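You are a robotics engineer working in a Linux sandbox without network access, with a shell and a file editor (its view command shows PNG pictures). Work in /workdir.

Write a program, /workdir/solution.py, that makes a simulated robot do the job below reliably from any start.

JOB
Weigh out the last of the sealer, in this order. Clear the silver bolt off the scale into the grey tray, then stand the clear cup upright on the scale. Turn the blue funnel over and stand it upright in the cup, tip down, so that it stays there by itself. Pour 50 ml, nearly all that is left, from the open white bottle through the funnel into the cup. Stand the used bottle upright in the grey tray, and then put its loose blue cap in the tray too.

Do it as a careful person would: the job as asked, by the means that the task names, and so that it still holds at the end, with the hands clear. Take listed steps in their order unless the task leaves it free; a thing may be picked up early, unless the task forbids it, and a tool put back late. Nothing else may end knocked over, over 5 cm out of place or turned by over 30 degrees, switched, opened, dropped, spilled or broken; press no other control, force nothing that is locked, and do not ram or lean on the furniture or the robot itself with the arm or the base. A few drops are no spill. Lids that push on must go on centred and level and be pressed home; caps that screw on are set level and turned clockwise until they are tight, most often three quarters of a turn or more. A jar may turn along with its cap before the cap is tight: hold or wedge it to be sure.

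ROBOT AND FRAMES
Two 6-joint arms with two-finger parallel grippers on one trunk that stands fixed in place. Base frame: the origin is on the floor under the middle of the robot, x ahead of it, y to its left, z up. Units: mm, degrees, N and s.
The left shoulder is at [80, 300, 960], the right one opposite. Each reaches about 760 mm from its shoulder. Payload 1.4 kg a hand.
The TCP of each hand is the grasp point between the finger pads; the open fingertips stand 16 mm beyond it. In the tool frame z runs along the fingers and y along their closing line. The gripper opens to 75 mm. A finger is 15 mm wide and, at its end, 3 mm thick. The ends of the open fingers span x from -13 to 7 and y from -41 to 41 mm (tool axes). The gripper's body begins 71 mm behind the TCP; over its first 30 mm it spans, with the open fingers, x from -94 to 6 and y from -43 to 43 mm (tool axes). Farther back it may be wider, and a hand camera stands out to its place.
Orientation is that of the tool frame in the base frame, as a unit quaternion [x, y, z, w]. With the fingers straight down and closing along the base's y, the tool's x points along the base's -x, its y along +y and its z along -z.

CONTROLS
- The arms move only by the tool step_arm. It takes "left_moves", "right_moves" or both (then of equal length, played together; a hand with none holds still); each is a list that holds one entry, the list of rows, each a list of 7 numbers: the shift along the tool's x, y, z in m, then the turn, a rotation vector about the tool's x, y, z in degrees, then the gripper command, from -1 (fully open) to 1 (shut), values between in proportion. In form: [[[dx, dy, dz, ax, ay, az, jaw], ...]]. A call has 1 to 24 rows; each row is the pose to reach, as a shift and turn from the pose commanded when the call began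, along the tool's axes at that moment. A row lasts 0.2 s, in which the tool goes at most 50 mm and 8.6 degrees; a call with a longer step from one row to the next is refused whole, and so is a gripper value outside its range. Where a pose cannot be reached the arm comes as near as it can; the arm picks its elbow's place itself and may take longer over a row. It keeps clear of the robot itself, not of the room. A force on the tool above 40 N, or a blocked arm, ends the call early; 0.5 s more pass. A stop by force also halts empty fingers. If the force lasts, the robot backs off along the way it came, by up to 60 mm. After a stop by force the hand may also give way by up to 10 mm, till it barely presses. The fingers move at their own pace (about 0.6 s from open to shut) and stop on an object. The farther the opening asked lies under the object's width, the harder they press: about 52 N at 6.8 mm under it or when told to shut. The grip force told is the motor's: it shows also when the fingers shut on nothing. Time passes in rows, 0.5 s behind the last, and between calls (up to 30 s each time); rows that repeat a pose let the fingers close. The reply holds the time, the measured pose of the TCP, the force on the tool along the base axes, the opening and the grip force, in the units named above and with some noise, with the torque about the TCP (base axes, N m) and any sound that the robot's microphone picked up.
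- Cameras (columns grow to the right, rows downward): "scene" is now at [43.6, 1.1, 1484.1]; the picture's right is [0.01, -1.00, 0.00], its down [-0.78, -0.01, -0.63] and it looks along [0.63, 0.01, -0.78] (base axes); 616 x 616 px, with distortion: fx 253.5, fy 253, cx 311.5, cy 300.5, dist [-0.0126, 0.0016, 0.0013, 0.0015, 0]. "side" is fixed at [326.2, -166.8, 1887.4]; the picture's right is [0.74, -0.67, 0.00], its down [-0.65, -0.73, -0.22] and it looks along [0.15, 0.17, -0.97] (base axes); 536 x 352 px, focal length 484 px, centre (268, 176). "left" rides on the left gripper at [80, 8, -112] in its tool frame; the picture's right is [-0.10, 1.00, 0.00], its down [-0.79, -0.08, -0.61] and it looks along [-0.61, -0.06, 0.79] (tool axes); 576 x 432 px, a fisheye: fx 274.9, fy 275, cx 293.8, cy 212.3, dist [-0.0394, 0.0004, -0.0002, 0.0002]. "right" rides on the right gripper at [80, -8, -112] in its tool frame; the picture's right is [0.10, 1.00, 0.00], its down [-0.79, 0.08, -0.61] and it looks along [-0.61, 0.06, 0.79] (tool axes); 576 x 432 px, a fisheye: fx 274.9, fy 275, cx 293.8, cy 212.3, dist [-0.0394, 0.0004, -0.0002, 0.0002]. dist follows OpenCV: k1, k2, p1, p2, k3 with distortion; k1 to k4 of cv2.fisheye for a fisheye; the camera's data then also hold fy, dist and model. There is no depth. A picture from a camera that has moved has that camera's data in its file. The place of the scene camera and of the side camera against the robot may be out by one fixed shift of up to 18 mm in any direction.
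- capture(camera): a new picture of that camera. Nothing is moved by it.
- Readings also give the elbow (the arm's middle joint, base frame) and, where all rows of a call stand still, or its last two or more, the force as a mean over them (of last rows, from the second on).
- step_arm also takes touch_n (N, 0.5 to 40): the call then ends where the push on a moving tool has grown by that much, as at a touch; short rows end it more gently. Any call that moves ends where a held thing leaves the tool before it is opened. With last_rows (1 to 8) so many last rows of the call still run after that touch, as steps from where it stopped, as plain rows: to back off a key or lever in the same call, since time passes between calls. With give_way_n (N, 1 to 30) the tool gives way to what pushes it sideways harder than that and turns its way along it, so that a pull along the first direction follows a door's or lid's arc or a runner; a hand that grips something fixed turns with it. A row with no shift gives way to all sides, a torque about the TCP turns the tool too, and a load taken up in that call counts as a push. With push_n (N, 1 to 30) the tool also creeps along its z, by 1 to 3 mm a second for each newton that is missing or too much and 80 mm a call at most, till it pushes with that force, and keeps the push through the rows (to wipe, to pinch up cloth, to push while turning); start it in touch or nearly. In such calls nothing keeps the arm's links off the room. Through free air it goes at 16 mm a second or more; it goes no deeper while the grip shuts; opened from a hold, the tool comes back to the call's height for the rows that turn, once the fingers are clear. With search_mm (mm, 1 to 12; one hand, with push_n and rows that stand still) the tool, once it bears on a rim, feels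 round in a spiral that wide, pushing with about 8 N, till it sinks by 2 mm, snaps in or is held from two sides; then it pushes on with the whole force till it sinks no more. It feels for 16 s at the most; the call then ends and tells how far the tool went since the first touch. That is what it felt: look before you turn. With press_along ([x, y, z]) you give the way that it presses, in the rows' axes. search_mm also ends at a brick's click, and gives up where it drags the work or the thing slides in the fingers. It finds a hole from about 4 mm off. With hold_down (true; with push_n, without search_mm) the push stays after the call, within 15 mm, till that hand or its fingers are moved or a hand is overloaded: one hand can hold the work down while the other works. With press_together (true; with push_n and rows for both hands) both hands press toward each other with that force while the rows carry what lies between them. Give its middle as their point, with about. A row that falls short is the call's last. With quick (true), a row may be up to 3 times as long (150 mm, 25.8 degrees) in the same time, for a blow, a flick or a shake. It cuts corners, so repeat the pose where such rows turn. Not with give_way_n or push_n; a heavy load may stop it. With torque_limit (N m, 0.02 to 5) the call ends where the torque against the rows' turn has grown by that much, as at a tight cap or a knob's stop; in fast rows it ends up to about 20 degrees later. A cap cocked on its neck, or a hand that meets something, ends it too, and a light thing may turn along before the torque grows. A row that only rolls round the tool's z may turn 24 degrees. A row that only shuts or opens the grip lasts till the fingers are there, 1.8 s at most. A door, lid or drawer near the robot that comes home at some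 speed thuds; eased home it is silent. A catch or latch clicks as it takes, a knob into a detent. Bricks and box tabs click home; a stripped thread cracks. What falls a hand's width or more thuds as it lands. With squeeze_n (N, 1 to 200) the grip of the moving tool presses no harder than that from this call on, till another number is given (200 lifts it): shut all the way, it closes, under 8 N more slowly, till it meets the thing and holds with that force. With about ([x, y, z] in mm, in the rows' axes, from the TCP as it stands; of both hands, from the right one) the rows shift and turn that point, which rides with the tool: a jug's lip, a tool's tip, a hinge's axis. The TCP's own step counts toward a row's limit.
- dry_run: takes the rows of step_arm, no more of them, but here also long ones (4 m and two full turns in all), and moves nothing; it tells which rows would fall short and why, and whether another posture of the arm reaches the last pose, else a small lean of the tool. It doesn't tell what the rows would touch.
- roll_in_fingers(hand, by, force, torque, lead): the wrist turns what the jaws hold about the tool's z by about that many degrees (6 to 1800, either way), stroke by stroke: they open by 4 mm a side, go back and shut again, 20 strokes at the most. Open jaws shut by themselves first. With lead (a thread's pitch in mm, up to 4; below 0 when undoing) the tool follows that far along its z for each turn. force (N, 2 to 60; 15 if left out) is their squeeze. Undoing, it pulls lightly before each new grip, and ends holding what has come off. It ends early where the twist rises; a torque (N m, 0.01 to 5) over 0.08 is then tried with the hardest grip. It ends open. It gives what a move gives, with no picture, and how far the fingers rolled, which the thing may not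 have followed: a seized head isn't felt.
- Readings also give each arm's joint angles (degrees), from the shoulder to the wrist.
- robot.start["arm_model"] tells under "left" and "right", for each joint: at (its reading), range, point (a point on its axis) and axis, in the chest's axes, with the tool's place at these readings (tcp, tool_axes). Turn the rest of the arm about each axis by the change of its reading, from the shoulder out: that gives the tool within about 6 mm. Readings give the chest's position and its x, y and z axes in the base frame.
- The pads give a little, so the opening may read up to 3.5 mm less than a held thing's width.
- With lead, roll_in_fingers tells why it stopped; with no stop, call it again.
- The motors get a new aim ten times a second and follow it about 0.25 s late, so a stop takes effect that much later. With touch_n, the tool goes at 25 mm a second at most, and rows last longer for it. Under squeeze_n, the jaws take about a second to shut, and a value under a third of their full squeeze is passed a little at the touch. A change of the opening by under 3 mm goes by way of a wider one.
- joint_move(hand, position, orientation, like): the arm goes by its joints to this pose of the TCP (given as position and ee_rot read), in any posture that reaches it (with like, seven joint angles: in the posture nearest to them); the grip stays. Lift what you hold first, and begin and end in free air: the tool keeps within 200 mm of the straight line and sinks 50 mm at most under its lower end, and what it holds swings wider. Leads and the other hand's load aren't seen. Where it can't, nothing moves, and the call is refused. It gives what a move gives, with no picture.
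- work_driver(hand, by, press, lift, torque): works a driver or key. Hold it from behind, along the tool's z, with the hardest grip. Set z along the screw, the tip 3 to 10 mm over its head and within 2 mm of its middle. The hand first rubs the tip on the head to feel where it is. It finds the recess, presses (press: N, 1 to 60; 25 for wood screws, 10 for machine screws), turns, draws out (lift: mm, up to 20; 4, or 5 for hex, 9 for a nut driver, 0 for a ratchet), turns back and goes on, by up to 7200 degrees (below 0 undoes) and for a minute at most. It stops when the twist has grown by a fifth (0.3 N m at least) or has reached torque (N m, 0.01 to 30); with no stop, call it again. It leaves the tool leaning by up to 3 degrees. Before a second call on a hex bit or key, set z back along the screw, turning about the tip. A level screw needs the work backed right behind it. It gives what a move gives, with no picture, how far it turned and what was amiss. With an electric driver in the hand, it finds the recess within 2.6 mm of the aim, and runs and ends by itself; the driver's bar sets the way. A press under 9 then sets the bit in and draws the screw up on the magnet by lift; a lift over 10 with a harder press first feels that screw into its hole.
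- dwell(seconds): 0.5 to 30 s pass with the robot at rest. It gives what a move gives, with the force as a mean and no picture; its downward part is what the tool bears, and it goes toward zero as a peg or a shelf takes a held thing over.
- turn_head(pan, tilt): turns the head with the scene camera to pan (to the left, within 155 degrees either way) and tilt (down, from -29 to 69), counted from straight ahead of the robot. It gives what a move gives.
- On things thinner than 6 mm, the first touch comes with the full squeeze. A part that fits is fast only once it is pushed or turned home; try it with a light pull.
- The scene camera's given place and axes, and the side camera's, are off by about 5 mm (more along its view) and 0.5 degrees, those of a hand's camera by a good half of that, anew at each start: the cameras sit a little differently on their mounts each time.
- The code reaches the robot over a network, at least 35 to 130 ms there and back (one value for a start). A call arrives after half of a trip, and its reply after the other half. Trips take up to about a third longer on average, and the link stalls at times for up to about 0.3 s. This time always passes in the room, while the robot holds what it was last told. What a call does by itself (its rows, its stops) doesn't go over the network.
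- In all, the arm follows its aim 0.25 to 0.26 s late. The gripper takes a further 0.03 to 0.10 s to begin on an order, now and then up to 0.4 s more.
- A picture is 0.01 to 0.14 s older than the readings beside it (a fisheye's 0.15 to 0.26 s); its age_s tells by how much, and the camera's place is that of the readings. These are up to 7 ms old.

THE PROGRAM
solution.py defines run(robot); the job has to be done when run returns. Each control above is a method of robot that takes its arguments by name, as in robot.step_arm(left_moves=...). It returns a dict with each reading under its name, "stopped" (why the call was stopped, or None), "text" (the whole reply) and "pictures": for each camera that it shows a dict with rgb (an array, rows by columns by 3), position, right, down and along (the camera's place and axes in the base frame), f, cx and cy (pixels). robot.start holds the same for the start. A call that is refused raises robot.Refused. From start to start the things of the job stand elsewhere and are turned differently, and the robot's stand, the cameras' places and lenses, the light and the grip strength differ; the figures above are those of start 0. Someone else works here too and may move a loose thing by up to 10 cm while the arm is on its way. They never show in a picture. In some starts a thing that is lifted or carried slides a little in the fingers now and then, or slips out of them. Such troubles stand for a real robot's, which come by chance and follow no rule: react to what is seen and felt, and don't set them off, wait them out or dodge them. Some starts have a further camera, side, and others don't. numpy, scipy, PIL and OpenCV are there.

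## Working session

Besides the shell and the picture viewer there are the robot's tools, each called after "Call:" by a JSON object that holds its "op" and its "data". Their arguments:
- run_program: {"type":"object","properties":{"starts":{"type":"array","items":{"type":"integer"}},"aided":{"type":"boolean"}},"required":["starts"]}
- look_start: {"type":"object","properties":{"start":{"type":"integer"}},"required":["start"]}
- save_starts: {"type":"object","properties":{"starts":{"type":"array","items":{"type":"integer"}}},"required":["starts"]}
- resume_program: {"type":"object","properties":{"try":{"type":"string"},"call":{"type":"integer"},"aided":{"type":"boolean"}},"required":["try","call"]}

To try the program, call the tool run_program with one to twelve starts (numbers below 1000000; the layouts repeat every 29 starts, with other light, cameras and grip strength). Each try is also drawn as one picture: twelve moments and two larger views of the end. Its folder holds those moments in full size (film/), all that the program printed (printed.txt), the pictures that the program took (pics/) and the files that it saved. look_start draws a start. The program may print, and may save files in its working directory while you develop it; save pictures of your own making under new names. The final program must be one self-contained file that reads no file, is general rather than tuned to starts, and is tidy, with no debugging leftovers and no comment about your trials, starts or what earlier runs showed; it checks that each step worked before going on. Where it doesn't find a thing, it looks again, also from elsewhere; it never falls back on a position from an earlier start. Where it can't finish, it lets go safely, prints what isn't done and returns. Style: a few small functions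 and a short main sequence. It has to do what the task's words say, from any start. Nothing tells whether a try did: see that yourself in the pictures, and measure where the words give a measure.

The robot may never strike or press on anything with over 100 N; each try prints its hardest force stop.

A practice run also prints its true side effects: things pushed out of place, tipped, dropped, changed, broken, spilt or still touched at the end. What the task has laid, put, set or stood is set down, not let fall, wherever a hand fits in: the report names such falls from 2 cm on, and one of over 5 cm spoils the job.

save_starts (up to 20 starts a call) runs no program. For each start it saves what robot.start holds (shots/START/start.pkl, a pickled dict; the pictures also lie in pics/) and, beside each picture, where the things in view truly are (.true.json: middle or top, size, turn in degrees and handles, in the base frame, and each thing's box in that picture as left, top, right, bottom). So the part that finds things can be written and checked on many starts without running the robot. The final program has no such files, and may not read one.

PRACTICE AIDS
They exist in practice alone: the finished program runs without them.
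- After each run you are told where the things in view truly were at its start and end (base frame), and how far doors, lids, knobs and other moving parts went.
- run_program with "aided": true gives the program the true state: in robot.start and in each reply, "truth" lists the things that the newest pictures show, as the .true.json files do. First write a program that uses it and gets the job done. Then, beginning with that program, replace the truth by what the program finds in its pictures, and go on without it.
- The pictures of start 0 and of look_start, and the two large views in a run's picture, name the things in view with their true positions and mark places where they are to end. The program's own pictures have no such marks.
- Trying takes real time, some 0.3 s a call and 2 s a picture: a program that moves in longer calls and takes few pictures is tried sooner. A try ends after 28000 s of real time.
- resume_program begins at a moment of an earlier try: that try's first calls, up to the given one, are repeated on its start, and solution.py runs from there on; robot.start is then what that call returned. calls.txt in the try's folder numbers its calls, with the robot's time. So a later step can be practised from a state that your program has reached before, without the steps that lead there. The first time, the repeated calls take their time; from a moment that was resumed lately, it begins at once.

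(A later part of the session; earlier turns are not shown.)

```bash
cd /workdir/dev; cat p5_look.py; cat p2_things.py
```

```text
# ---------------------------------------------------------------- keeping track of the things

SURE = {scale: .55, tray: .48, funnel: .45, bottle: .4, cap: .55, cup: .5, bolt: .32}
WHOLE_BENCH = list(product(range(300, 800, 100), range(-500, 500, 100)))
# Where an empty hand waits and looks on from: ahead, to its own side, height, and its turn toward the middle.
LOOKOUTS = [(340, 330, 1090, 30), (420, 210, 1100, 20), (330, 400, 1060, 55)]


def seated(yaw, lean=0, toward=0):
    """Pose of the funnel on its tip in the cup. From a lean of 7.5 degrees on, its cone rests on the rim."""
    seat = cup.T[:3, 3] + UP * (3.5 + lean / 10) - turn("z", toward)[:, 0] * max(lean - 7.5, 0) * 1.8
    axes = turn("z", toward) @ turn("y", lean) @ turn("z", yaw - toward) @ turn("x", 180)
    return pose(seat, axes) @ pose(-UP * funnel.height)


def haunts(thing):
    """Places to look for a thing afresh: the bolt on the scale, the rest all over."""
    return put(scale.T, square(40, 80)) if thing is bolt else WHOLE_BENCH


def whereabouts(thing):
    """Places around where a thing last was."""
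    return haunts(thing) if thing.T is None else middle(thing) + square(100, 100)


def locate(thing, views, places):
    """Leave a thing at its likeliest pose at rest near any of places, and tell how well that is borne out."""
    if thing is bolt:
        return fit_bolt(views, [place[:2] + shift[:2] for place in np.array(places) for shift in square(25, 50)])
    if thing is funnel and thing.T is not None and tilt(thing.T) > 150 and on_top(scale, middle(thing)):
        poses = [seated(bearing(thing.T[:3, 0]), *lean) for lean in product((1, 8, 13, 18), range(0, 360, 20))]
        found = [T for view in views for T in scan(view, thing, poses, square(6, 3))[:2]]
        fit = best_fit(views, thing, found, spread((5, 5, 1), 4))
        if fit > .8 * SURE[thing]:
            return fit
    yaws = {scale: range(-138, -40, 8), tray: np.arange(0, 180, 7.5), funnel: range(0, 360, 20)}
    poses = [resting(thing, place, yaw) for place in places for yaw in yaws.get(thing, [0])]
    found = [T for view in views for T in scan(view, thing, poses, square(49, 7) if thing in yaws else square(48, 4))]
    return best_fit(views, thing, [resting(thing, T[:3, 3], bearing(T[:3, 0])) for T in found])


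def search(thing, views, places):
    """Look for a thing near any of places and tell whether it is seen. It stays as it was unless it clearly is."""
    was, load = thing.T, [x for x in known() if thing in (scale, tray) and thing.T is not None and rests(x, thing)]
    rival = 0 if thing.lost or thing is bolt else support(views, thing)[0]
    fit = locate(thing, views, places)
    if was is None:
        expected = thing is bolt and rests(bolt, scale)
    else:
        expected = size(middle(thing) - put(was, UP * thing.height / 2)) < 15
    if fit < (.7 * SURE[thing] if expected else max(SURE[thing], rival + .2)):
        thing.T = was
        return False
    if thing is tray and was is not None and thing.T[:3, 0] @ was[:3, 0] < 0:
        thing.T = moved(thing.T, 0, UP * 180)
    for x in () if expected else load:
        x.T = thing.T @ inv(was) @ x.T
    thing.lost = False
    return True


def in_doubt(thing, views):
    """Whether pictures show the place of a thing without bearing it out well."""
    fit, shown = support(views, thing)
    return shown > .3 and fit < SURE[thing]


class Bench:
    """The robot with its two arms and its cameras."""

    def __init__(self, robot):
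        self.robot, self.left, self.right = robot, Arm(robot, "left"), Arm(robot, "right")
        self.left.other, self.right.other = self.right, self.left
        self.arms, self.head = (self.left, self.right), None
        self.tare, self.poured, self.begun = None, 0, []

    def rest_pose(self, arm, lookout=LOOKOUTS[0]):
        (x, y, z, inward), side = lookout, np.sign(arm.base[1])
        return pose((x, y * side, z), aim(-inward * side, 58))

    def park(self, lookout=LOOKOUTS[0]):
        for arm in self.arms:
            if not arm.held and size(between(arm.T, self.rest_pose(arm, lookout))[0]) > 45:
                arm.travel(self.rest_pose(arm, lookout))
                arm.open(75)

    def holder(self, thing):
        return next((arm for arm in self.arms if arm.held is thing), None)

    def landmarks(self):
        return [thing for thing in known() if not (thing.lost or thing is bolt or self.holder(thing))]

    def overview(self):
        view = View(self.robot.capture(camera="scene")["pictures"]["scene"])
        view.T = view.T if self.head is None else self.head
        for arm in self.arms:
            for part in arm.parts(arm.T, arm.gap):
                view.cover(view.open, part)
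        return view

    def wake(self):
        """Raise the hands, find everything, and bring the three cameras into agreement."""
        for arm in self.arms:
            rest = self.rest_pose(arm)
            arm.follow([arm.T, moved(arm.T, UP * 45, (0, -4, 0)), pose((*arm.T[:2, 3], 1060), aim(0, 65)), rest], 35)
        for pan, nod in ((0, 55), (20, 45), (-20, 62)):
            self.robot.turn_head(pan=pan, tilt=nod)
            top = self.overview()
            if search(scale, [top], WHOLE_BENCH):
                break
        else:
            raise Trouble("the scale was not found")
        for thing in (funnel, bottle, tray, cap, cup):
            search(thing, [top], WHOLE_BENCH)
        things, hands = self.landmarks(), [arm.view() for arm in self.arms]
        adjust([top], things, {top: spread(15, .6), **dict.fromkeys(things, 25 * SLIDING)}, (2, 1.5, 1, 1))
        for arm, view in zip(self.arms, hands):
            arm.calibrate(view)
            align(arm.unveil(view), things, view.doubt)
        free = {**dict.fromkeys([top, *hands], spread(8, 1)), **dict.fromkeys(things, SLIDING), scale: spread(0, 0)}
        doubts = adjust([top, *hands], things, free)
        self.head = top.T
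        for arm, view in zip(self.arms, hands):
            arm.learn(view, doubts[view])
        for box, offset in KEEP_OUT.items():
            box.T = pose(scale.T[:3, 3] + offset)
        for thing in (bottle, tray, cap, cup, bolt):
            search(thing, [top, *hands], haunts(thing))

    def survey(self):
        """Take the empty hands out of the way and look for what is not where it was, from more places if need be."""
        loose = [thing for thing in THINGS if not self.holder(thing)]
        for lookout in LOOKOUTS:
            self.park(lookout)
            views = [self.overview()]
            unsure = [thing for thing in loose if thing.lost or thing is not bolt and in_doubt(thing, views)]
            views += [self.look(arm) for arm in self.arms if unsure]
            for thing in unsure:
                if not search(thing, views, whereabouts(thing)) and thing.lost:
                    search(thing, views, WHOLE_BENCH if lookout is LOOKOUTS[-1] else haunts(thing))
            if not any(thing.lost for thing in loose):
                return
        raise Trouble("not found: " + ", ".join(thing.name for thing in loose if thing.lost))

    def look(self, arm, *watched):
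        """Correct the pose of a hand, of what is held and of the things it sees; the watched ones have to be there."""
        view = arm.unveil(arm.view())
        guess = view.T
        align(view, self.landmarks(), view.doubt)
        for thing in watched:
            self.keep_in_sight(thing, view)
        sound = [thing for thing in self.landmarks() if support([view], thing)[0] > .7 * SURE[thing]]
        free = {view: view.doubt, **{thing: SLIDING / (8 if thing in watched else 150) for thing in sound}}
        arm.learn(view, adjust([view], sound, free, (2.5, 2, 1.5, 1, 1), {view: guess})[view])
        for holder in self.arms:
            if holder.held:
                self.check_load(holder, view)
        return view

    def keep_in_sight(self, thing, view):
        """Follow a thing that someone may have moved."""
        if thing is bolt:
            sight = view.T[:3, 3] - middle(bolt)
            if rests(bolt, tray):
                search(bolt, [view], [middle(bolt)])
            elif sight[2] > .45 * size(sight):
                bolt.lost = not search(bolt, [view], whereabouts(bolt))
        elif in_doubt(thing, [view]):
            views = [self.overview(), view]
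            thing.lost = not search(thing, views, whereabouts(thing)) and support(views, thing)[0] < .7 * SURE[thing]
        if thing.lost:
            raise Trouble(f"the {thing.name} is out of sight")

    def check_load(self, arm, view):
        """See how a thing sits in the fingers, where it may have slid."""
        thing, fits = arm.held, []
        firm, slid = (spread(3, 1.5), (3, 2, 1.5, 1), 0), (spread(25, 25), (12, 9, 6, 4, 3, 2, 1.5, 1), .06)
        for doubt, reaches, cost in (firm, slid):
            thing.T = arm.T @ inv(arm.grip)
            if thing in (funnel, bottle) and size(between(view.T, thing.T)[0]) < 300:
                adjust([view], [thing], {thing: doubt}, reaches)
            fits.append((support([view], thing)[0] - cost, thing.T))
        thing.T = max(fits, key=SCORE)[1]
        arm.grip = inv(thing.T) @ arm.T


# ---------------------------------------------------------------- shapes of the things

# Kinds of edge: weights of the steps in brightness and in blueness toward the inside; 1 if either sign will do.
BLUE, NOT_BLUE, DARK, FAINT, ANY = (-.03, .15, 0), (.03, -.15, 0), (-.3, 0, 0), (-.8, 0, 0), (.4, 0, 1)


def edge(corners, kind, step=4.0):
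    """Rows of point, direction and kind along a line through corners that has the inside on its left."""
    corners = np.asarray(corners, float)
    run = np.r_[0, np.cumsum(size(np.diff(corners, axis=0)))]
    at = np.linspace(0, run[-1], int(run[-1] / step) + 2)
    at = (at[1:] + at[:-1]) / 2
    here, ahead = (np.array([np.interp(s, run, c) for c in corners.T]).T for s in (at, at + .01))
    return np.c_[here, (ahead - here) * 100, np.tile(kind, (len(at), 1))]


def ring(radius, height, kind, middle=(0, 0)):
    a = np.linspace(0, 2 * np.pi, 73)
    return edge(np.c_[middle[0] + radius * np.cos(a), middle[1] + radius * np.sin(a), height + 0 * a], kind)


def frame(width, length, radius, height, kind, middle=(0, 0)):
    corners = [(middle[0] + sx * (width / 2 - radius) + radius * np.cos(a),
                middle[1] + sy * (length / 2 - radius) + radius * np.sin(a), height)
               for k, (sx, sy) in enumerate([(1, 1), (-1, 1), (-1, -1), (1, -1)])
               for a in np.radians(90 * k + np.linspace(0, 90, 7))]
    return edge(corners + corners[:1], kind, 7.0)


def facing(rows, eye):
    """How far eye lies on the outer side of each piece of a level edge."""
    return np.cross(eye - rows[:, :3], rows[:, 3:6])[:, 2]


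class Thing:
    """A thing at pose T, with its origin under its middle and its z upward when it stands."""

    def __init__(self, name, height, marks):
        self.name, self.height, self.marks = name, height, list(marks)
        self.T, self.lost = None, True

    def outline(self, eye, T):
        """The edges that it would show at T to a camera at eye."""
        rows = np.vstack(self.marks + self.silhouette(put(inv(T), eye)))
        return np.c_[put(T, rows[:, :3]), rows[:, 3:6] @ T[:3, :3].T, rows[:, 6:]]

    def distance(self, points):
        """How far points lie outside it."""
        p = put(inv(self.T), points)
        beside, beyond = self.beside(p), np.maximum(-p[..., 2], p[..., 2] - self.height)
        return np.hypot(beside.clip(0), beyond.clip(0)) + np.maximum(beside, beyond).clip(None, 0)


class Box(Thing):
    def __init__(self, name, extent, marks=(), hollow=False):
        super().__init__(name, extent[2], marks)
        self.half, self.hollow = np.array(extent[:2]) / 2, hollow

    def beside(self, p):
        d = (abs(p[..., :2]) - self.half).max(-1)
        return abs(d + 2) - 2 if self.hollow else d

    def silhouette(self, eye):
        if not self.hollow:
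            return []
        foot, rim, brim = (frame(*2 * (self.half - inset), 6, z, kind)
                           for inset, z, kind in ((1.2, 1.7, DARK), (2.7, self.height, DARK), (1, self.height, ANY)))
        steep = (eye[2] - self.height) / 2
        return [foot[facing(foot, eye) > 120], rim[facing(rim, eye) < steep], brim[facing(brim, eye) > steep]]


class Round(Thing):
    """A solid of revolution with a profile of (radius, height); bands are rings seen on its near side only."""

    def __init__(self, name, profile, kind, marks=(), bands=()):
        super().__init__(name, profile[-1][1], marks)
        self.profile = np.array([(0, 0), *profile, (0, self.height)], float)
        self.kind, self.bands = kind, bands
        self.rings = [ring(r, h, kind) for r, h in profile]
        self.skin = np.vstack([ring(self.radius(h), h, kind)[::3, :3] for h in np.linspace(0, self.height, 9)])

    def radius(self, height):
        return np.interp(height, self.profile[1:-1, 1], self.profile[1:-1, 0])

    def beside(self, p):
        return size(p[..., :2]) - self.radius(p[..., 2])

    def silhouette(self, eye):
        rows = [b[facing(b, eye) > .2 * size(eye[:2])] for b in self.bands]
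        (r, h), (dr, dh) = self.profile[:-1].T, np.diff(self.profile, axis=0).T
        level = dh * r + dr * (eye[2] - h)
        for i, rim in enumerate(self.rings):
            toward = rim[:, :2] @ eye[:2] / r[i + 1]
            below, above = dh[i] * toward > level[i], dh[i + 1] * toward > level[i + 1]
            if dr[i] * dh[i + 1] > dh[i] * dr[i + 1]:
                rows += [rim[above & ~below], rim[below & ~above] * np.repeat([1, -1, 1], 3)]
            if abs(level[i]) < dh[i] * size(eye[:2]):
                for sign in (1, -1):
                    a = np.arctan2(eye[1], eye[0]) + sign * np.arccos(level[i] / (dh[i] * size(eye[:2])))
                    ends = [(s * np.cos(a), s * np.sin(a), z) for s, z in self.profile[i:i + 2][::sign]]
                    rows.append(edge(ends, self.kind))
        return rows


DISPLAY, BUTTON, LOGO = (0, -85.6), (55, -86), frame(42, 7, 1, 18, ANY, (0, 92))
TAB = [(58, -10.5, 1), (72, -10.5, 1), (77, -5.5, 1), (77, 5.5, 1), (72, 10.5, 1), (58, 10.5, 1)]
scale = Box("scale", (170, 220, 18),
            [frame(169, 219, 20, 18, ANY), frame(60, 23.5, 1, 18, ANY, DISPLAY), ring(9, 20, DARK, BUTTON)])
digits = Box("digits", (0, 0, 0), [frame(50, 19, 1, 18, ANY, DISPLAY)])
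button = Round("button", [(9, 0), (9, 21)], DARK)
tray = Box("tray", (200, 150, 45), hollow=True)
bolt = Round("bolt", [(9.3, 0), (9.3, 7), (5, 7.1), (5, 58)], FAINT)
cup = Round("cup", [(25.5, 0), (33.8, 70)], FAINT)
cap = Round("cap", [(16.7, 0), (16.7, 16)], BLUE)
funnel = Round("funnel", [(57.3, 0), (57.3, 6.2), (8.2, 71), (5.2, 125)], BLUE, [edge(TAB, (*BLUE[:2], 1), 3.0)])
bottle = Round("bottle", [(30, 0), (33, 4), (33, 117), (14.5, 146), (14, 168)], ANY, [ring(12.3, 168, DARK)],
               [ring(33.2, 82.8, BLUE), ring(33.2, 95.9, NOT_BLUE), ring(16.5, 147.5, BLUE), ring(15, 152, NOT_BLUE)])

THINGS = [scale, tray, funnel, bottle, cap, cup, bolt]
GRAMS = {bolt: 42, cup: 12, funnel: 30, bottle: 82}
# The machines along the back of the bench and the drop in front of it, with their places from the scale.
KEEP_OUT = {Box("spindle", (400, 1600, 140)): (365, 0, 0), Box("clamp", (400, 40, 135)): (295, -347, 0),
            Box("mould", (400, 600, 260)): (390, -420, 0), Box("drop", (400, 1600, 0)): (-435, 0, -12)}
FINGER_EDGE = np.array([(8, 54.7, -41.6), (8, 43.5, -14.6), (8, 38.8, 12.8), (8, 37.5, 12.8), (-6.5, 37.5, 14.6),
                        (-30, 38, -14.6), (-50.5, 39.3, -39.6)])
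open_fingers = Box("fingers", (0, 0, 0), [edge(FINGER_EDGE, DARK, 2), edge(FINGER_EDGE[::-1] * [1, -1, 1], DARK, 2)])


def known():
    return [thing for thing in THINGS if thing.T is not None]


def middle(thing):
    return put(thing.T, UP * thing.height / 2)


def on_top(box, place, margin=0):
    return (abs(put(inv(box.T), place)[:2]) < box.half - margin).all()


def rests(thing, box):
    """Whether a thing is on the scale, or in the tray."""
    return isinstance(thing, Round) and on_top(box, middle(thing)) and put(thing.T, thing.skin)[:, 2].min() < BENCH + 30


def off_limits(places):
    """Which places lie among the machines or beyond the front of the bench."""
    ahead = places[..., 0] - scale.T[0, 3]
    return (ahead < -235) | (ahead > 165)


def floor_at(place):
    """Height of what a thing at place would rest on."""
    return BENCH + max([0] + [z for box, z in ((scale, 18), (tray, 2.5)) if box.T is not None and on_top(box, place)])


def resting(thing, place, yaw):
    """Pose of a thing at rest at place: the bolt lies, the others stand."""
    T = pose((*place[:2], BENCH if thing in (scale, tray) else floor_at((*place[:2], BENCH))), turn("z", yaw))
    return T @ pose((-29, 0, 8.5), turn("y", 90)) if thing is bolt else T
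```

```bash
cd /workdir/dev; cat p1_geometry.py; cat d_log.py; cat build.py; cat ed.py
```

```text
"""Weigh out 50 ml of sealer: clear the scale, set up cup and funnel, pour, tidy up.

Things are found by fitting their outlines to the edges in the pictures. Poses are 4 x 4 matrices; units are mm and
degrees.
"""
from collections import namedtuple
from contextlib import suppress
from functools import lru_cache
from itertools import product
from operator import itemgetter

import cv2
import numpy as np
from scipy.linalg import block_diag
from scipy.spatial import cKDTree
from scipy.spatial.transform import Rotation

DOSE = 50  # ml; the sealer is water based, so the scale gains a gram for each
BENCH = 800.0  # height of its top
UP = np.array([0.0, 0.0, 1.0])
SCORE = itemgetter(0)  # options are kept as tuples that begin with their score


class Trouble(Exception):
    """A step could not be done."""


# ---------------------------------------------------------------- poses and arm geometry

def turn(axis, degrees):
    c, s = np.cos(np.radians(degrees)), np.sin(np.radians(degrees))
    return np.array({"x": [[1, 0, 0], [0, c, -s], [0, s, c]], "y": [[c, 0, s], [0, 1, 0], [-s, 0, c]],
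                     "z": [[c, -s, 0], [s, c, 0], [0, 0, 1]]}[axis])


def pose(place=(0, 0, 0), axes=np.eye(3)):
    T = np.eye(4)
    T[:3, :3], T[:3, 3] = axes, place
    return T


def inv(T):
    return pose(-T[:3, 3] @ T[:3, :3], T[:3, :3].T)


def put(T, points):
    return np.asarray(points, float) @ T[:3, :3].T + T[:3, 3]


def moved(T, shift, spin=(0, 0, 0)):
    """T shifted, and turned about its own origin, along the base axes."""
    return pose(T[:3, 3] + shift, Rotation.from_rotvec(spin, degrees=True).as_matrix() @ T[:3, :3])


def between(A, B):
    """The shift and the spin that move A to B."""
    return B[:3, 3] - A[:3, 3], Rotation.from_matrix(B[:3, :3] @ A[:3, :3].T).as_rotvec(degrees=True)


def spread(mm, degrees):
    """Covariance of a pose that is uncertain by so much along and about the base axes."""
    return np.diag(np.r_[np.ones(3) * mm, np.ones(3) * degrees].clip(1e-3) ** 2)


def square(reach, step):
    """Level shifts on a grid."""
    return np.array(list(product(*[np.arange(-reach, reach + .1, step)] * 2, [0])))


def size(v):
    return np.linalg.norm(v, axis=-1)


def bearing(v):
    return np.degrees(np.arctan2(v[1], v[0]))


def tilt(T):
    return np.degrees(np.arccos(np.clip(T[2, 2], -1, 1)))


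def aim(heading, pitch, roll=0.0):
    """Tool axes with the fingers toward heading and pitch degrees below level."""
    return turn("z", heading) @ turn("y", 90 + pitch) @ turn("z", roll)


UPPER_ARM, FOREARM, ELBOW_BEND, WRIST = 264.0, 252.3, 13.76, 74.0
WRIST_TO_TCP = np.array([44.0, 0.0, 166.5])
LIMITS = np.array([[-140, -88, 33, -88, -88, -118], [140, 118, 175, 88, 88, 118]])
# Degrees by which each joint trails its command; degrees that it gives for a gram, per mm that a degree lifts the load.
FRICTION = np.array([.25, .65, .42, .4, .35, .33])
SOFTNESS = np.array([0, .5, .6, 4.4, 5, 7]) / 1000


def forward(q):
    """Tool pose, wrist and elbow of an arm at joint angles q, from its shoulder."""
    swing = turn("z", q[0])
    elbow = swing @ ([20, 0, 0] + UPPER_ARM * turn("y", q[1]) @ UP)
    wrist = elbow + FOREARM * swing @ turn("y", q[1] + q[2] - ELBOW_BEND) @ UP
    link = swing @ turn("y", q[1] + q[2] + q[3])
    axes = link @ turn("x", q[4]) @ turn("z", q[5])
    return pose(wrist + WRIST * link @ UP + axes @ WRIST_TO_TCP, axes), wrist, elbow


def inverse(T, straightest=ELBOW_BEND):
    """Joint angles for tool pose T, or for the nearest pose that needs no straighter elbow."""
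    w = put(T, -WRIST_TO_TCP)
    M = turn("z", -bearing(w)) @ T[:3, :3]
    pitch = (np.arctan2(M[0, 2], M[2, 2]) + 1) % (2 * np.pi) - 1
    out, up = size(w[:2]) - 20 - WRIST * np.sin(pitch), w[2] - WRIST * np.cos(pitch)
    bend = np.arccos(np.clip((out ** 2 + up ** 2 - UPPER_ARM ** 2 - FOREARM ** 2) / (2 * UPPER_ARM * FOREARM), -1, 1))
    bend = max(bend, np.radians(straightest - ELBOW_BEND))
    lean = np.arctan2(out, up) - np.arctan2(FOREARM * np.sin(bend), UPPER_ARM + FOREARM * np.cos(bend))
    q = np.degrees([0, lean, bend, pitch - lean - bend, -np.arcsin(M[1, 2].clip(-1, 1)), np.arctan2(M[1, 0], M[1, 1])])
    return q + [bearing(w), 0, ELBOW_BEND, -ELBOW_BEND, 0, 0]


def loft(*sections):
    """Points on a solid that runs through rectangles (z, x from, x to, y from, y to)."""
    cuts = np.vstack([np.linspace(a, b, int(abs(a[0] - b[0]) / 17) + 2) for a, b in zip(sections, sections[1:])])
    return np.array([(x, y, z) for z, x0, x1, y0, y1 in cuts for x in np.linspace(x0, x1, int((x1 - x0) / 25) + 2)
                     for y in np.linspace(y0, y1, int((y1 - y0) / 25) + 2)])


FINGER = loft((15, -10, 7, 0, 3), (-15, -32, 7, 0, 6), (-50, -62, 7, 2, 24), (-68, -78, 7, 2, 24))
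HAND_BODY = [loft((-66, -94, 7, -45, 45), (-101, -94, 7, -45, 45)),
             loft((-101, -76, -12, -32, 32), (-200, -76, -12, -32, 32)),
             loft((-112, -12, 70, -12, 12), (-128, -12, 70, -12, 12)),
             loft((-104, 70, 100, -18, 18), (-134, 70, 100, -18, 18))]


def hand_parts(gap):
    """Two fingers, gripper body, wrist, camera stalk and camera, as points in the tool frame."""
    finger = FINGER + [0, gap / 2, 0]
    return [finger, finger * [1, -1, 1]] + HAND_BODY



# ================================================================ development only
import pickle, traceback, time, base64, builtins
np.set_printoptions(precision=1, suppress=True, linewidth=200)
NAMES = {scale: 'kitchen scale', tray: 'scrap tray', funnel: 'funnel', bottle: 'laminate sealer bottle', cap: 'lid', cup: 'mixing cup', bolt: 'bolt'}
SPY = [None]; FITS = {}
LOUD = [False]
def trace(*a):
    with open('trace.txt', 'a') as f: builtins.print('[%d]' % (len(SPY[0].log) - 1 + SPY[0].first), *a, file=None if LOUD[0] else f)
def print(*a):
    trace(*a)
    if a[0] not in ('read', 'pour') and not LOUD[0]: builtins.print('[%d]' % (len(SPY[0].log) - 1 + SPY[0].first), *a)
class Spy:
    def __init__(s, robot):
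        s.r, s.start, s.Refused, s.log, s.truth, s.first = robot, robot.start, robot.Refused, [('start', {}, dict(robot.start))], {}, 0
        s.all = {t['name']: t for t in robot.start.get('truth') or []}
    def __getattr__(s, name):
        def f(**k):
            try: r = getattr(s.r, name)(**k)
            except s.Refused as e:
                print('REFUSED', name, e); raise
            s.log.append((name, k, dict(r)))
            for t in r.get('truth') or []:
                o = s.all.get(t['name']); s.all[t['name']] = t
                if o and t['name'] in NAMES.values() and abs(np.r_[np.subtract(o['centre'], t['centre']), o['tilt'] - t['tilt']]).max() > 1: trace('      true', t['name'], np.array(t['centre']), 'tilt', t['tilt'], 'yaw', t['yaw'])
            if name == 'capture': s.truth = {t['name']: t for t in r.get('truth') or []}
            if r.get('stopped'): print('STOP', r['stopped'])
            elif 'sound' in r.get('text', '') or 'heard' in r.get('text', ''): print('SOUND', [l for l in r['text'].splitlines() if 'sound' in l or 'heard' in l])
            return r
        return f
def OFFSET():
    t = SPY[0].all.get('kitchen scale'); return middle(scale) - t['centre'] if t and scale.T is not None else np.zeros(3)
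_locate = locate
def locate(t, views, places):
    f = _locate(t, views, places); tt = SPY[0].all.get(NAMES[t])
    trace('locate', t.name, len(views), len(places), '%.2f' % f, tt and put(t.T, (10.5 * (t is funnel), 0, t.height / 2)) - tt['centre'] - OFFSET(), tt and t is bolt and round((bearing(t.T[:3, 2]) - tt['yaw'] + 90) % 360 - 90))
    return f
def overlay(v, k=1.5):
    im = cv2.resize(v.lens["rgb"], None, fx=k, fy=k, interpolation=cv2.INTER_CUBIC)
    for t in known():
        rows, _ = in_sight(v, t)
        if not len(rows): continue
        uv, n, off, w = nearest_edges(v, rows, 1.3)
        for u, x in zip((uv + .5) * k - .5, w): cv2.circle(im, tuple(np.round(u).astype(int)), 1, (0, 200, 0) if x > .4 else (255, 0, 0), -1)
    return im
def report(view, tag, n):
    cv2.imwrite('ov_%03d.jpg' % n, overlay(view)[:, :, ::-1])
    out = []; FITS[n] = (view.T, np.packbits(view.open), {t.name: t.T for t in known()})
    for t in known():
        f, sh = support([view], t); tt = SPY[0].truth.get(NAMES[t])
        if sh > .1: out.append('%s %.2f/%.1f' % (t.name[:3], f, sh) + (' (%.0f %.0f %.0f)' % tuple(put(t.T, (10.5 * (t is funnel), 0, t.height / 2)) - tt['centre'] - OFFSET()) + (' t%.0f/%.0f' % (tilt(t.T), tt['tilt']) if t is not bolt and (tt['tilt'] or tilt(t.T) > .5) else '') if tt else ''))
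    trace(tag, '; '.join(out))
_look = Bench.look
def look_(self, arm, *a, **k):
    LAST[:] = []
    try: return _look(self, arm, *a, **k)
    finally:
        if LAST: report(LAST[0], 'look %s err %s %s gap %.1f' % (arm.side[0], *between(arm.reading, arm.T), arm.gap), LAST[1])
LAST = []; _unveil = Arm.unveil
def unveil_(s, view): LAST[:] = view, len(SPY[0].log) - 1 + SPY[0].first; return _unveil(s, view)
Arm.unveil = unveil_
_settle = Arm.settle
def settle_(s, T, *a):
    n = len(SPY[0].log); _settle(s, T, *a); trace('settle', a, len(SPY[0].log) - n, *between(T, s.T))
Arm.settle = settle_
_follow = Arm.follow
def follow_(s, P, *a): _follow(s, P, *a); trace('moved', *between(P[-1], s.T))
Arm.follow = follow_
Bench.look = look_
def dump_state(bench, name):
    st = dict(things={t.name: t.T for t in [*THINGS, *KEEP_OUT]}, lost={t.name: t.lost for t in THINGS}, plan={t.name: p for t, p in TRAY_PLAN.items()}, bench={k: v for k, v in vars(bench).items() if k not in ('robot', 'left', 'right', 'arms', 'begun')},
              arms=[{k: (v.name if isinstance(v, Thing) else v) for k, v in vars(a).items() if k not in ('robot', 'other')} for a in bench.arms], call=len(SPY[0].log) - 1 + SPY[0].first, step=name)
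    pickle.dump(st, open('state_%s.pkl' % name, 'wb')); pickle.dump(st, open('state_%d.pkl' % st['call'], 'wb'))
    trace('==', name, 'cpu %.0f' % time.process_time())
def load_state(robot, st):
    bench = Bench.__new__(Bench); bench.robot = robot; vars(bench).update(st['bench'], begun=[])
    bench.arms = bench.left, bench.right = Arm.__new__(Arm), Arm.__new__(Arm)
    by = {t.name: t for t in [*THINGS, *KEEP_OUT]}
    for n, T in st['things'].items():
        if n in by: by[n].T = T
    for n, l in st['lost'].items(): by[n].lost = l
    TRAY_PLAN.update({by[n]: p for n, p in st['plan'].items()})
    for a, o, d in zip(bench.arms, bench.arms[::-1], st['arms']):
        vars(a).update(d); a.robot, a.other, a.held = robot, o, by.get(d['held'])
    return bench
def spied(f):
    def g(bench, *a, **k):
        dump_state(bench, f.__name__); return f(bench, *a, **k)
    g.__name__, g.__doc__ = f.__name__, f.__doc__
    return g
for _n in 'clear_bolt stand_cup stand_funnel seat_funnel pour stow_bottle stow_cap'.split():
    if _n in globals(): globals()[_n] = spied(globals()[_n])
_read_display = read_display
def read_display(view):
    g = _read_display(view); trace('read', g, 'tilt %.1f' % tilt(bottle.T)); return g
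_run = run
RESUME = None
def run(robot):
    spy = SPY[0] = Spy(robot)
    try:
        if RESUME:
            st = pickle.loads(base64.b64decode(RESUME[0])); spy.first = st['call']; bench = load_state(spy, st)
            for n in RESUME[1]: globals()[n](bench)
        else: _run(spy)
    except Exception: builtins.print(traceback.format_exc())
    finally:
        for _, _, r in spy.log:
            for p in (r.get('pictures') or {}).values():
                if isinstance(p['rgb'], np.ndarray) and p['rgb'].ndim == 3: p['rgb'] = cv2.imencode('.png', p['rgb'])[1]
        pickle.dump(spy.log, open('log.pkl', 'wb')); pickle.dump((spy.first, FITS), open('fits.pkl', 'wb'))
        print('end cpu %.0f' % time.process_time())
import sys,glob,base64
s=''.join(open(f).read() for f in sorted(glob.glob('/workdir/dev/p[0-9]_*.py')))
a=sys.argv[1:]
if a!=['final']:
    s+=open('/workdir/dev/d_log.py').read()
    if a:
        r,_,n=a[0].partition('.')
        st=open(glob.glob(f'/workdir/runs/{int(r):03d}_start{n or "*"}/state_{a[1]}.pkl')[0],'rb').read()
        import pickle; print('call',pickle.loads(st)['call'])
        steps=[x for x in a[2:] if not x.endswith('.py')] or a[1:2]
        for x in a[2:]:
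            if x.endswith('.py'): s+=open(x).read()
        s+=f'\nRESUME = ({base64.b64encode(st)!r}, {steps!r})\n'
open('/workdir/solution.py','w').write(s)
def sub(f,*pairs):
    s=open('/workdir/dev/'+f).read()
    for a,b in zip(pairs[::2],pairs[1::2]):
        assert s.count(a)==1,(s.count(a),a)
        s=s.replace(a,b)
    open('/workdir/dev/'+f,'w').write(s)
def swap(f,start,end,new):
    s=open('/workdir/dev/'+f).read()
    assert s.count(start)==1,start
    i=s.index(start); j=s.index(end,i+1) if end else len(s)
    open('/workdir/dev/'+f,'w').write(s[:i]+new+s[j:])
```

```bash
cd /workdir; ls runs | tail -15; ls runs/021_start315 | head -30; grep -n "" runs/021_start315/trace.txt | sed -n '150,260p' | cut -c1-230
```

```text
020_start305
020_start308
020_start310
021_start310
021_start312
021_start313
021_start314
021_start315
021_start316
021_start317
021_start318
021_start319
021_start320
021_start321
021_start322
calls.txt
film
film.png
fits.pkl
log.pkl
ov_012.jpg
ov_015.jpg
ov_018.jpg
ov_029.jpg
ov_037.jpg
ov_043.jpg
ov_046.jpg
ov_049.jpg
ov_058.jpg
ov_070.jpg
ov_076.jpg
ov_079.jpg
ov_082.jpg
ov_090.jpg
ov_093.jpg
ov_097.jpg
ov_104.jpg
ov_109.jpg
ov_112.jpg
ov_115.jpg
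ov_127.jpg
ov_129.jpg
ov_132.jpg
ov_135.jpg
ov_138.jpg
150:[173] moved [ 5.9  1.3 18.5] [ 0.9 -3.1  0.3]
151:[175] look r err [-9.4  1.2  7. ] [ 1.  -0.6  0.2] gap 36.5 sca 0.69/0.6 (0 0 0); tra 0.78/0.1 (5 -1 1); fun 0.31/0.3 (-2 -1 1) t179/180; bot 0.32/0.3 (4 -3 50) t4/1; cap 0.81/0.6 (0 -4 0)
152:[176]       true laminate sealer bottle [ 586. -140.  976.] tilt 65 yaw -62.0
153:[176] Trouble: the bottle slipped out of the right hand
154:[182]       true laminate sealer bottle [ 578. -255.  885.] tilt 33 yaw -69.0
155:[182] SOUND ['heard: thud']
156:[183]       true laminate sealer bottle [ 703. -262.  833.] tilt 90 yaw -162.0
157:[183] moved [-0.5 -1.4  1.7] [ 0.1 -0.  -0.6]
158:[184] moved [-2.3  0.2  3.5] [-0.  -0.3 -0.4]
159:[188] look l err [-12.8  -4.6 -13. ] [ 1.1  4.8 -0.8] gap 74.9 sca 0.69/0.9; tra 0.79/1.0 (5 -0 1); fun 0.59/0.5 (-1 -1 1) t179/180; bot 0.13/0.3 (-116 173 51) t0/90; cap 0.77/1.0 (1 -4 0); cup 0.62/0.8 (-0 -0 0); bol 0.46/1.0
160:[190] look r err [-3.4 -1.7  3.1] [-0.1 -1.  -0.6] gap 74.9 sca 0.76/0.7; tra 0.68/1.0 (6 0 1); fun 0.56/0.2 (-1 -1 1) t179/180; bot 0.10/1.0 (-115 174 51) t0/90; cap 0.76/1.0 (1 -3 0); cup 0.83/0.6 (0 0 0); bol 0.29/1.0 (4 4 
161:[190] locate bottle 3 9 0.30 [-112.5  257.9   69. ] False
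162:[190] locate bottle 3 50 0.30 [-112.4  257.2   69. ] False
163:[191] moved [ 1.6 -0.1 -2.1] [-0.3  0.5  0.3]
164:[193] moved [-1.  -0.5  1.2] [ 0.1  0.2 -0.6]
165:[197] look l err [-12.2   7.2 -13.7] [ 3.7  4.5 -0.6] gap 74.9 sca 0.73/0.8 (0 0 0); tra 0.81/1.0 (5 0 1); fun 0.67/0.7 (-1 -1 1) t179/180; bot 0.08/0.7 (-116 173 51) t0/90; cap 0.84/1.0 (1 -3 0); cup 0.65/0.8 (0 -0 0); bol 0.
166:[199] look r err [-6.5  2.6  3.9] [ 0.4 -1.4 -0.9] gap 74.9 sca 0.82/0.7 (0 0 0); tra 0.78/0.8 (6 0 1); fun 0.69/0.7 (-1 0 1) t179/180; bot 0.08/1.0 (-115 174 51) t0/90; cap 0.80/1.0 (1 -2 0); cup 0.78/0.8 (0 0 0); bol 0.30/1.
167:[199] locate bottle 3 9 0.23 [-110.5  257.7   69. ] False
168:[199] locate bottle 3 50 0.23 [-110.6  257.4   69. ] False
169:[200] moved [-0.5 -0.4 -0.8] [-0.1  0.1  0.2]
170:[202] moved [-1.1 -1.1  1.6] [-0.3 -0.6 -0.8]
171:[206] look l err [-12.9 -12.6  -5.5] [-0.7  4.2 -1.4] gap 74.9 sca 0.70/0.9; tra 0.71/0.6 (6 0 1); fun 0.62/0.7 (-1 -0 1) t179/180; bot 0.16/0.6 (-115 174 51) t0/90; cap 0.66/0.8 (1 -3 0); cup 0.15/0.8 (0 -0 0); bol 0.11/0.7 (
172:[208] look r err [-4.3 -3.2  1.4] [-0.6 -0.7 -0.2] gap 74.9 sca 0.68/0.6; tra 0.70/1.0 (6 1 1); fun 0.63/0.5 (-0 0 1) t179/180; bot 0.09/1.0 (-115 174 51) t0/90; cap 0.81/1.0 (1 -2 0); cup 0.61/0.5 (1 0 0); bol 0.35/1.0 (5 5 -
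173:[208] locate bottle 3 9 0.20 [-112.3  257.9   69. ] False
174:[208] locate bottle 3 50 0.20 [-112.7  257.6   69. ] False
175:[208] Trouble: not found: bottle
176:[215] moved [ 1.1 -0.5 -1. ] [-0.5  0.   0.2]
177:[217] moved [-2.  -0.8  2.8] [-0.1 -0.3 -0.6]
178:[221] look l err [-12.6  -4.3 -11.8] [ 1.1  4.8 -0.5] gap 74.9 sca 0.73/0.9; tra 0.79/1.0 (6 0 1); fun 0.58/0.5 (-0 -0 1) t179/180; bot 0.14/0.3 (-115 174 51) t0/90; cap 0.78/1.0 (2 -3 0); cup 0.58/0.8 (1 -0 0); bol 0.37/1.0 (
179:[223] look r err [-3.9 -1.9  2.3] [-0.2 -1.1 -0.7] gap 74.9 sca 0.76/0.7; tra 0.68/1.0 (6 1 1); fun 0.51/0.2 (-0 -0 1) t179/180; bot 0.10/1.0 (-115 174 51) t0/90; cap 0.81/1.0 (2 -2 0); cup 0.84/0.6 (1 0 0); bol 0.34/1.0 (5 5 
180:[223] locate bottle 3 9 0.29 [-112.   257.9   69. ] False
181:[223] locate bottle 3 50 0.29 [-112.1  257.5   69. ] False
182:[224] moved [ 2.2 -0.4 -2.1] [-0.3  0.3  0. ]
183:[226] moved [-0.9  0.1  0.9] [-0.1  0.3 -0.6]
184:[230] look l err [-12.2   7.6 -12.9] [ 3.7  4.6 -0.4] gap 74.9 sca 0.76/0.8 (0 0 0); tra 0.81/1.0 (6 0 1); fun 0.67/0.7 (-1 -0 1) t179/180; bot 0.09/0.7 (-115 174 51) t0/90; cap 0.82/1.0 (2 -3 0); cup 0.74/0.8 (0 -1 0); bol 0.
185:[232] look r err [-6.7  2.6  3.4] [ 0.3 -1.6 -0.9] gap 74.9 sca 0.83/0.7 (0 0 0); tra 0.79/0.8 (6 1 1); fun 0.69/0.7 (-0 0 1) t179/180; bot 0.07/1.0 (-115 174 51) t0/90; cap 0.82/1.0 (2 -2 0); cup 0.79/0.8 (0 0 0); bol 0.30/1.
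186:[232] locate bottle 3 9 0.24 [-110.6  257.1   69. ] False
187:[232] locate bottle 3 50 0.24 [-110.6  256.8   69. ] False
188:[233] moved [-1.7 -1.2 -1.1] [-0.4  0.3  0. ]
189:[235] moved [-2.6 -0.1  2.5] [-0.5 -0.6 -0.5]
190:[239] look l err [-13.3 -13.1  -4.8] [-0.6  4.3 -1.3] gap 74.9 sca 0.73/0.9; tra 0.72/0.6 (6 0 1); fun 0.64/0.7 (-0 -0 1) t179/180; bot 0.15/0.6 (-115 174 51) t0/90; cap 0.68/0.8 (2 -3 0); cup 0.15/0.8 (0 -0 0); bol 0.12/0.7 (
191:[241] look r err [-4.2 -3.3  1.2] [-0.7 -0.7 -0.3] gap 74.9 sca 0.70/0.6; tra 0.69/1.0 (6 1 1); fun 0.65/0.6 (-0 0 1) t179/180; bot 0.09/1.0 (-115 174 51) t0/90; cap 0.80/1.0 (2 -2 0); cup 0.59/0.5 (1 0 0); bol 0.31/1.0 (5 5 -
192:[241] locate bottle 3 9 0.19 [-113.   256.2   69. ] False
193:[241] locate bottle 3 50 0.19 [-112.6  258.2   69. ] False
194:[241] Trouble: not found: bottle
195:[248] moved [ 1.5 -0.7 -1.2] [-0.5 -0.1 -0.2]
196:[250] moved [-3.   0.1  3.6] [ 0.  -0.2 -0.6]
197:[254] look l err [-13.4  -4.6 -11.6] [ 1.1  4.9 -0.4] gap 74.9 sca 0.71/0.9; tra 0.78/1.0 (6 1 1); fun 0.55/0.4 (-0 -0 1) t179/180; bot 0.11/0.3 (-115 174 51) t0/90; cap 0.76/1.0 (2 -3 0); cup 0.57/0.8 (0 -0 0); bol 0.50/1.0 (
198:[256] look r err [-3.9 -1.6  2.3] [-0.2 -1.2 -0.7] gap 74.9 sca 0.74/0.7; tra 0.69/1.0 (6 1 1); fun 0.55/0.2 (-0 0 1) t179/180; bot 0.10/1.0 (-115 174 51) t0/90; cap 0.82/1.0 (2 -2 0); cup 0.85/0.6 (1 0 0); bol 0.34/1.0 (5 5 -
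199:[256] locate bottle 3 9 0.28 [-111.9  258.7   69. ] False
200:[256] locate bottle 3 50 0.28 [-111.9  258.2   69. ] False
201:[257] moved [ 2.9 -0.5 -1.5] [-0.3  0.4  0.4]
202:[259] moved [-0.8 -0.5  1.9] [ 0.2 -0.1 -0.6]
203:[263] look l err [-12.6   7.6 -12.4] [ 3.7  4.5 -0.5] gap 74.9 sca 0.79/0.8 (0 0 0); tra 0.81/1.0 (6 1 1); fun 0.67/0.7 (-1 -0 1) t179/180; bot 0.08/0.7 (-115 174 51) t0/90; cap 0.82/1.0 (1 -3 0); cup 0.79/0.8 (0 -1 0); bol 0.
204:[265] look r err [-6.9  2.7  3.2] [ 0.3 -1.6 -0.9] gap 74.9 sca 0.84/0.7 (0 0 0); tra 0.78/0.8 (6 1 1); fun 0.70/0.7 (-1 0 1) t179/180; bot 0.08/1.0 (-115 174 51) t0/90; cap 0.83/1.0 (1 -2 0); cup 0.78/0.8 (0 0 0); bol 0.27/1.
205:[265] locate bottle 3 9 0.24 [-110.5  256.9   69. ] False
206:[265] locate bottle 3 50 0.24 [-110.6  256.7   69. ] False
207:[266] moved [-1.  -1.5 -1.8] [-0.1  0.2  0.1]
208:[268] moved [-2.9  1.1  2.4] [-0.3 -0.4 -0.8]
209:[272] look l err [-12.9 -13.7  -4.5] [-0.6  4.4 -1.2] gap 74.9 sca 0.74/0.9; tra 0.76/0.6 (6 1 1); fun 0.62/0.7 (-0 -0 1) t179/180; bot 0.15/0.6 (-115 174 51) t0/90; cap 0.62/0.7 (2 -2 0); cup 0.14/0.8 (0 -0 0); bol 0.12/0.7 (
210:[274] look r err [-4.4 -2.7  1.2] [-0.5 -0.7 -0.2] gap 74.9 sca 0.70/0.6; tra 0.70/1.0 (6 1 1); fun 0.65/0.6 (-0 0 1) t179/180; bot 0.10/1.0 (-115 174 51) t0/90; cap 0.81/1.0 (2 -2 0); cup 0.63/0.5 (1 0 0); bol 0.30/1.0 (5 5 -
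211:[274] locate bottle 3 9 0.21 [-215.   308.6   69. ] False
212:[274] locate bottle 3 50 0.21 [-215.4  308.3   69. ] False
213:[274] Trouble: not found: bottle
214:[281] moved [ 0.7 -1.1 -0.6] [-0.6  0.1  0.1]
215:[283] moved [-2.6  0.3  3. ] [ 0.1  0.1 -0.4]
216:[284] Not done: pour 50 ml
217:[284] Not done: stand the bottle in the tray
218:[284] Not done: put the cap in the tray
219:[284] end cpu 136
```

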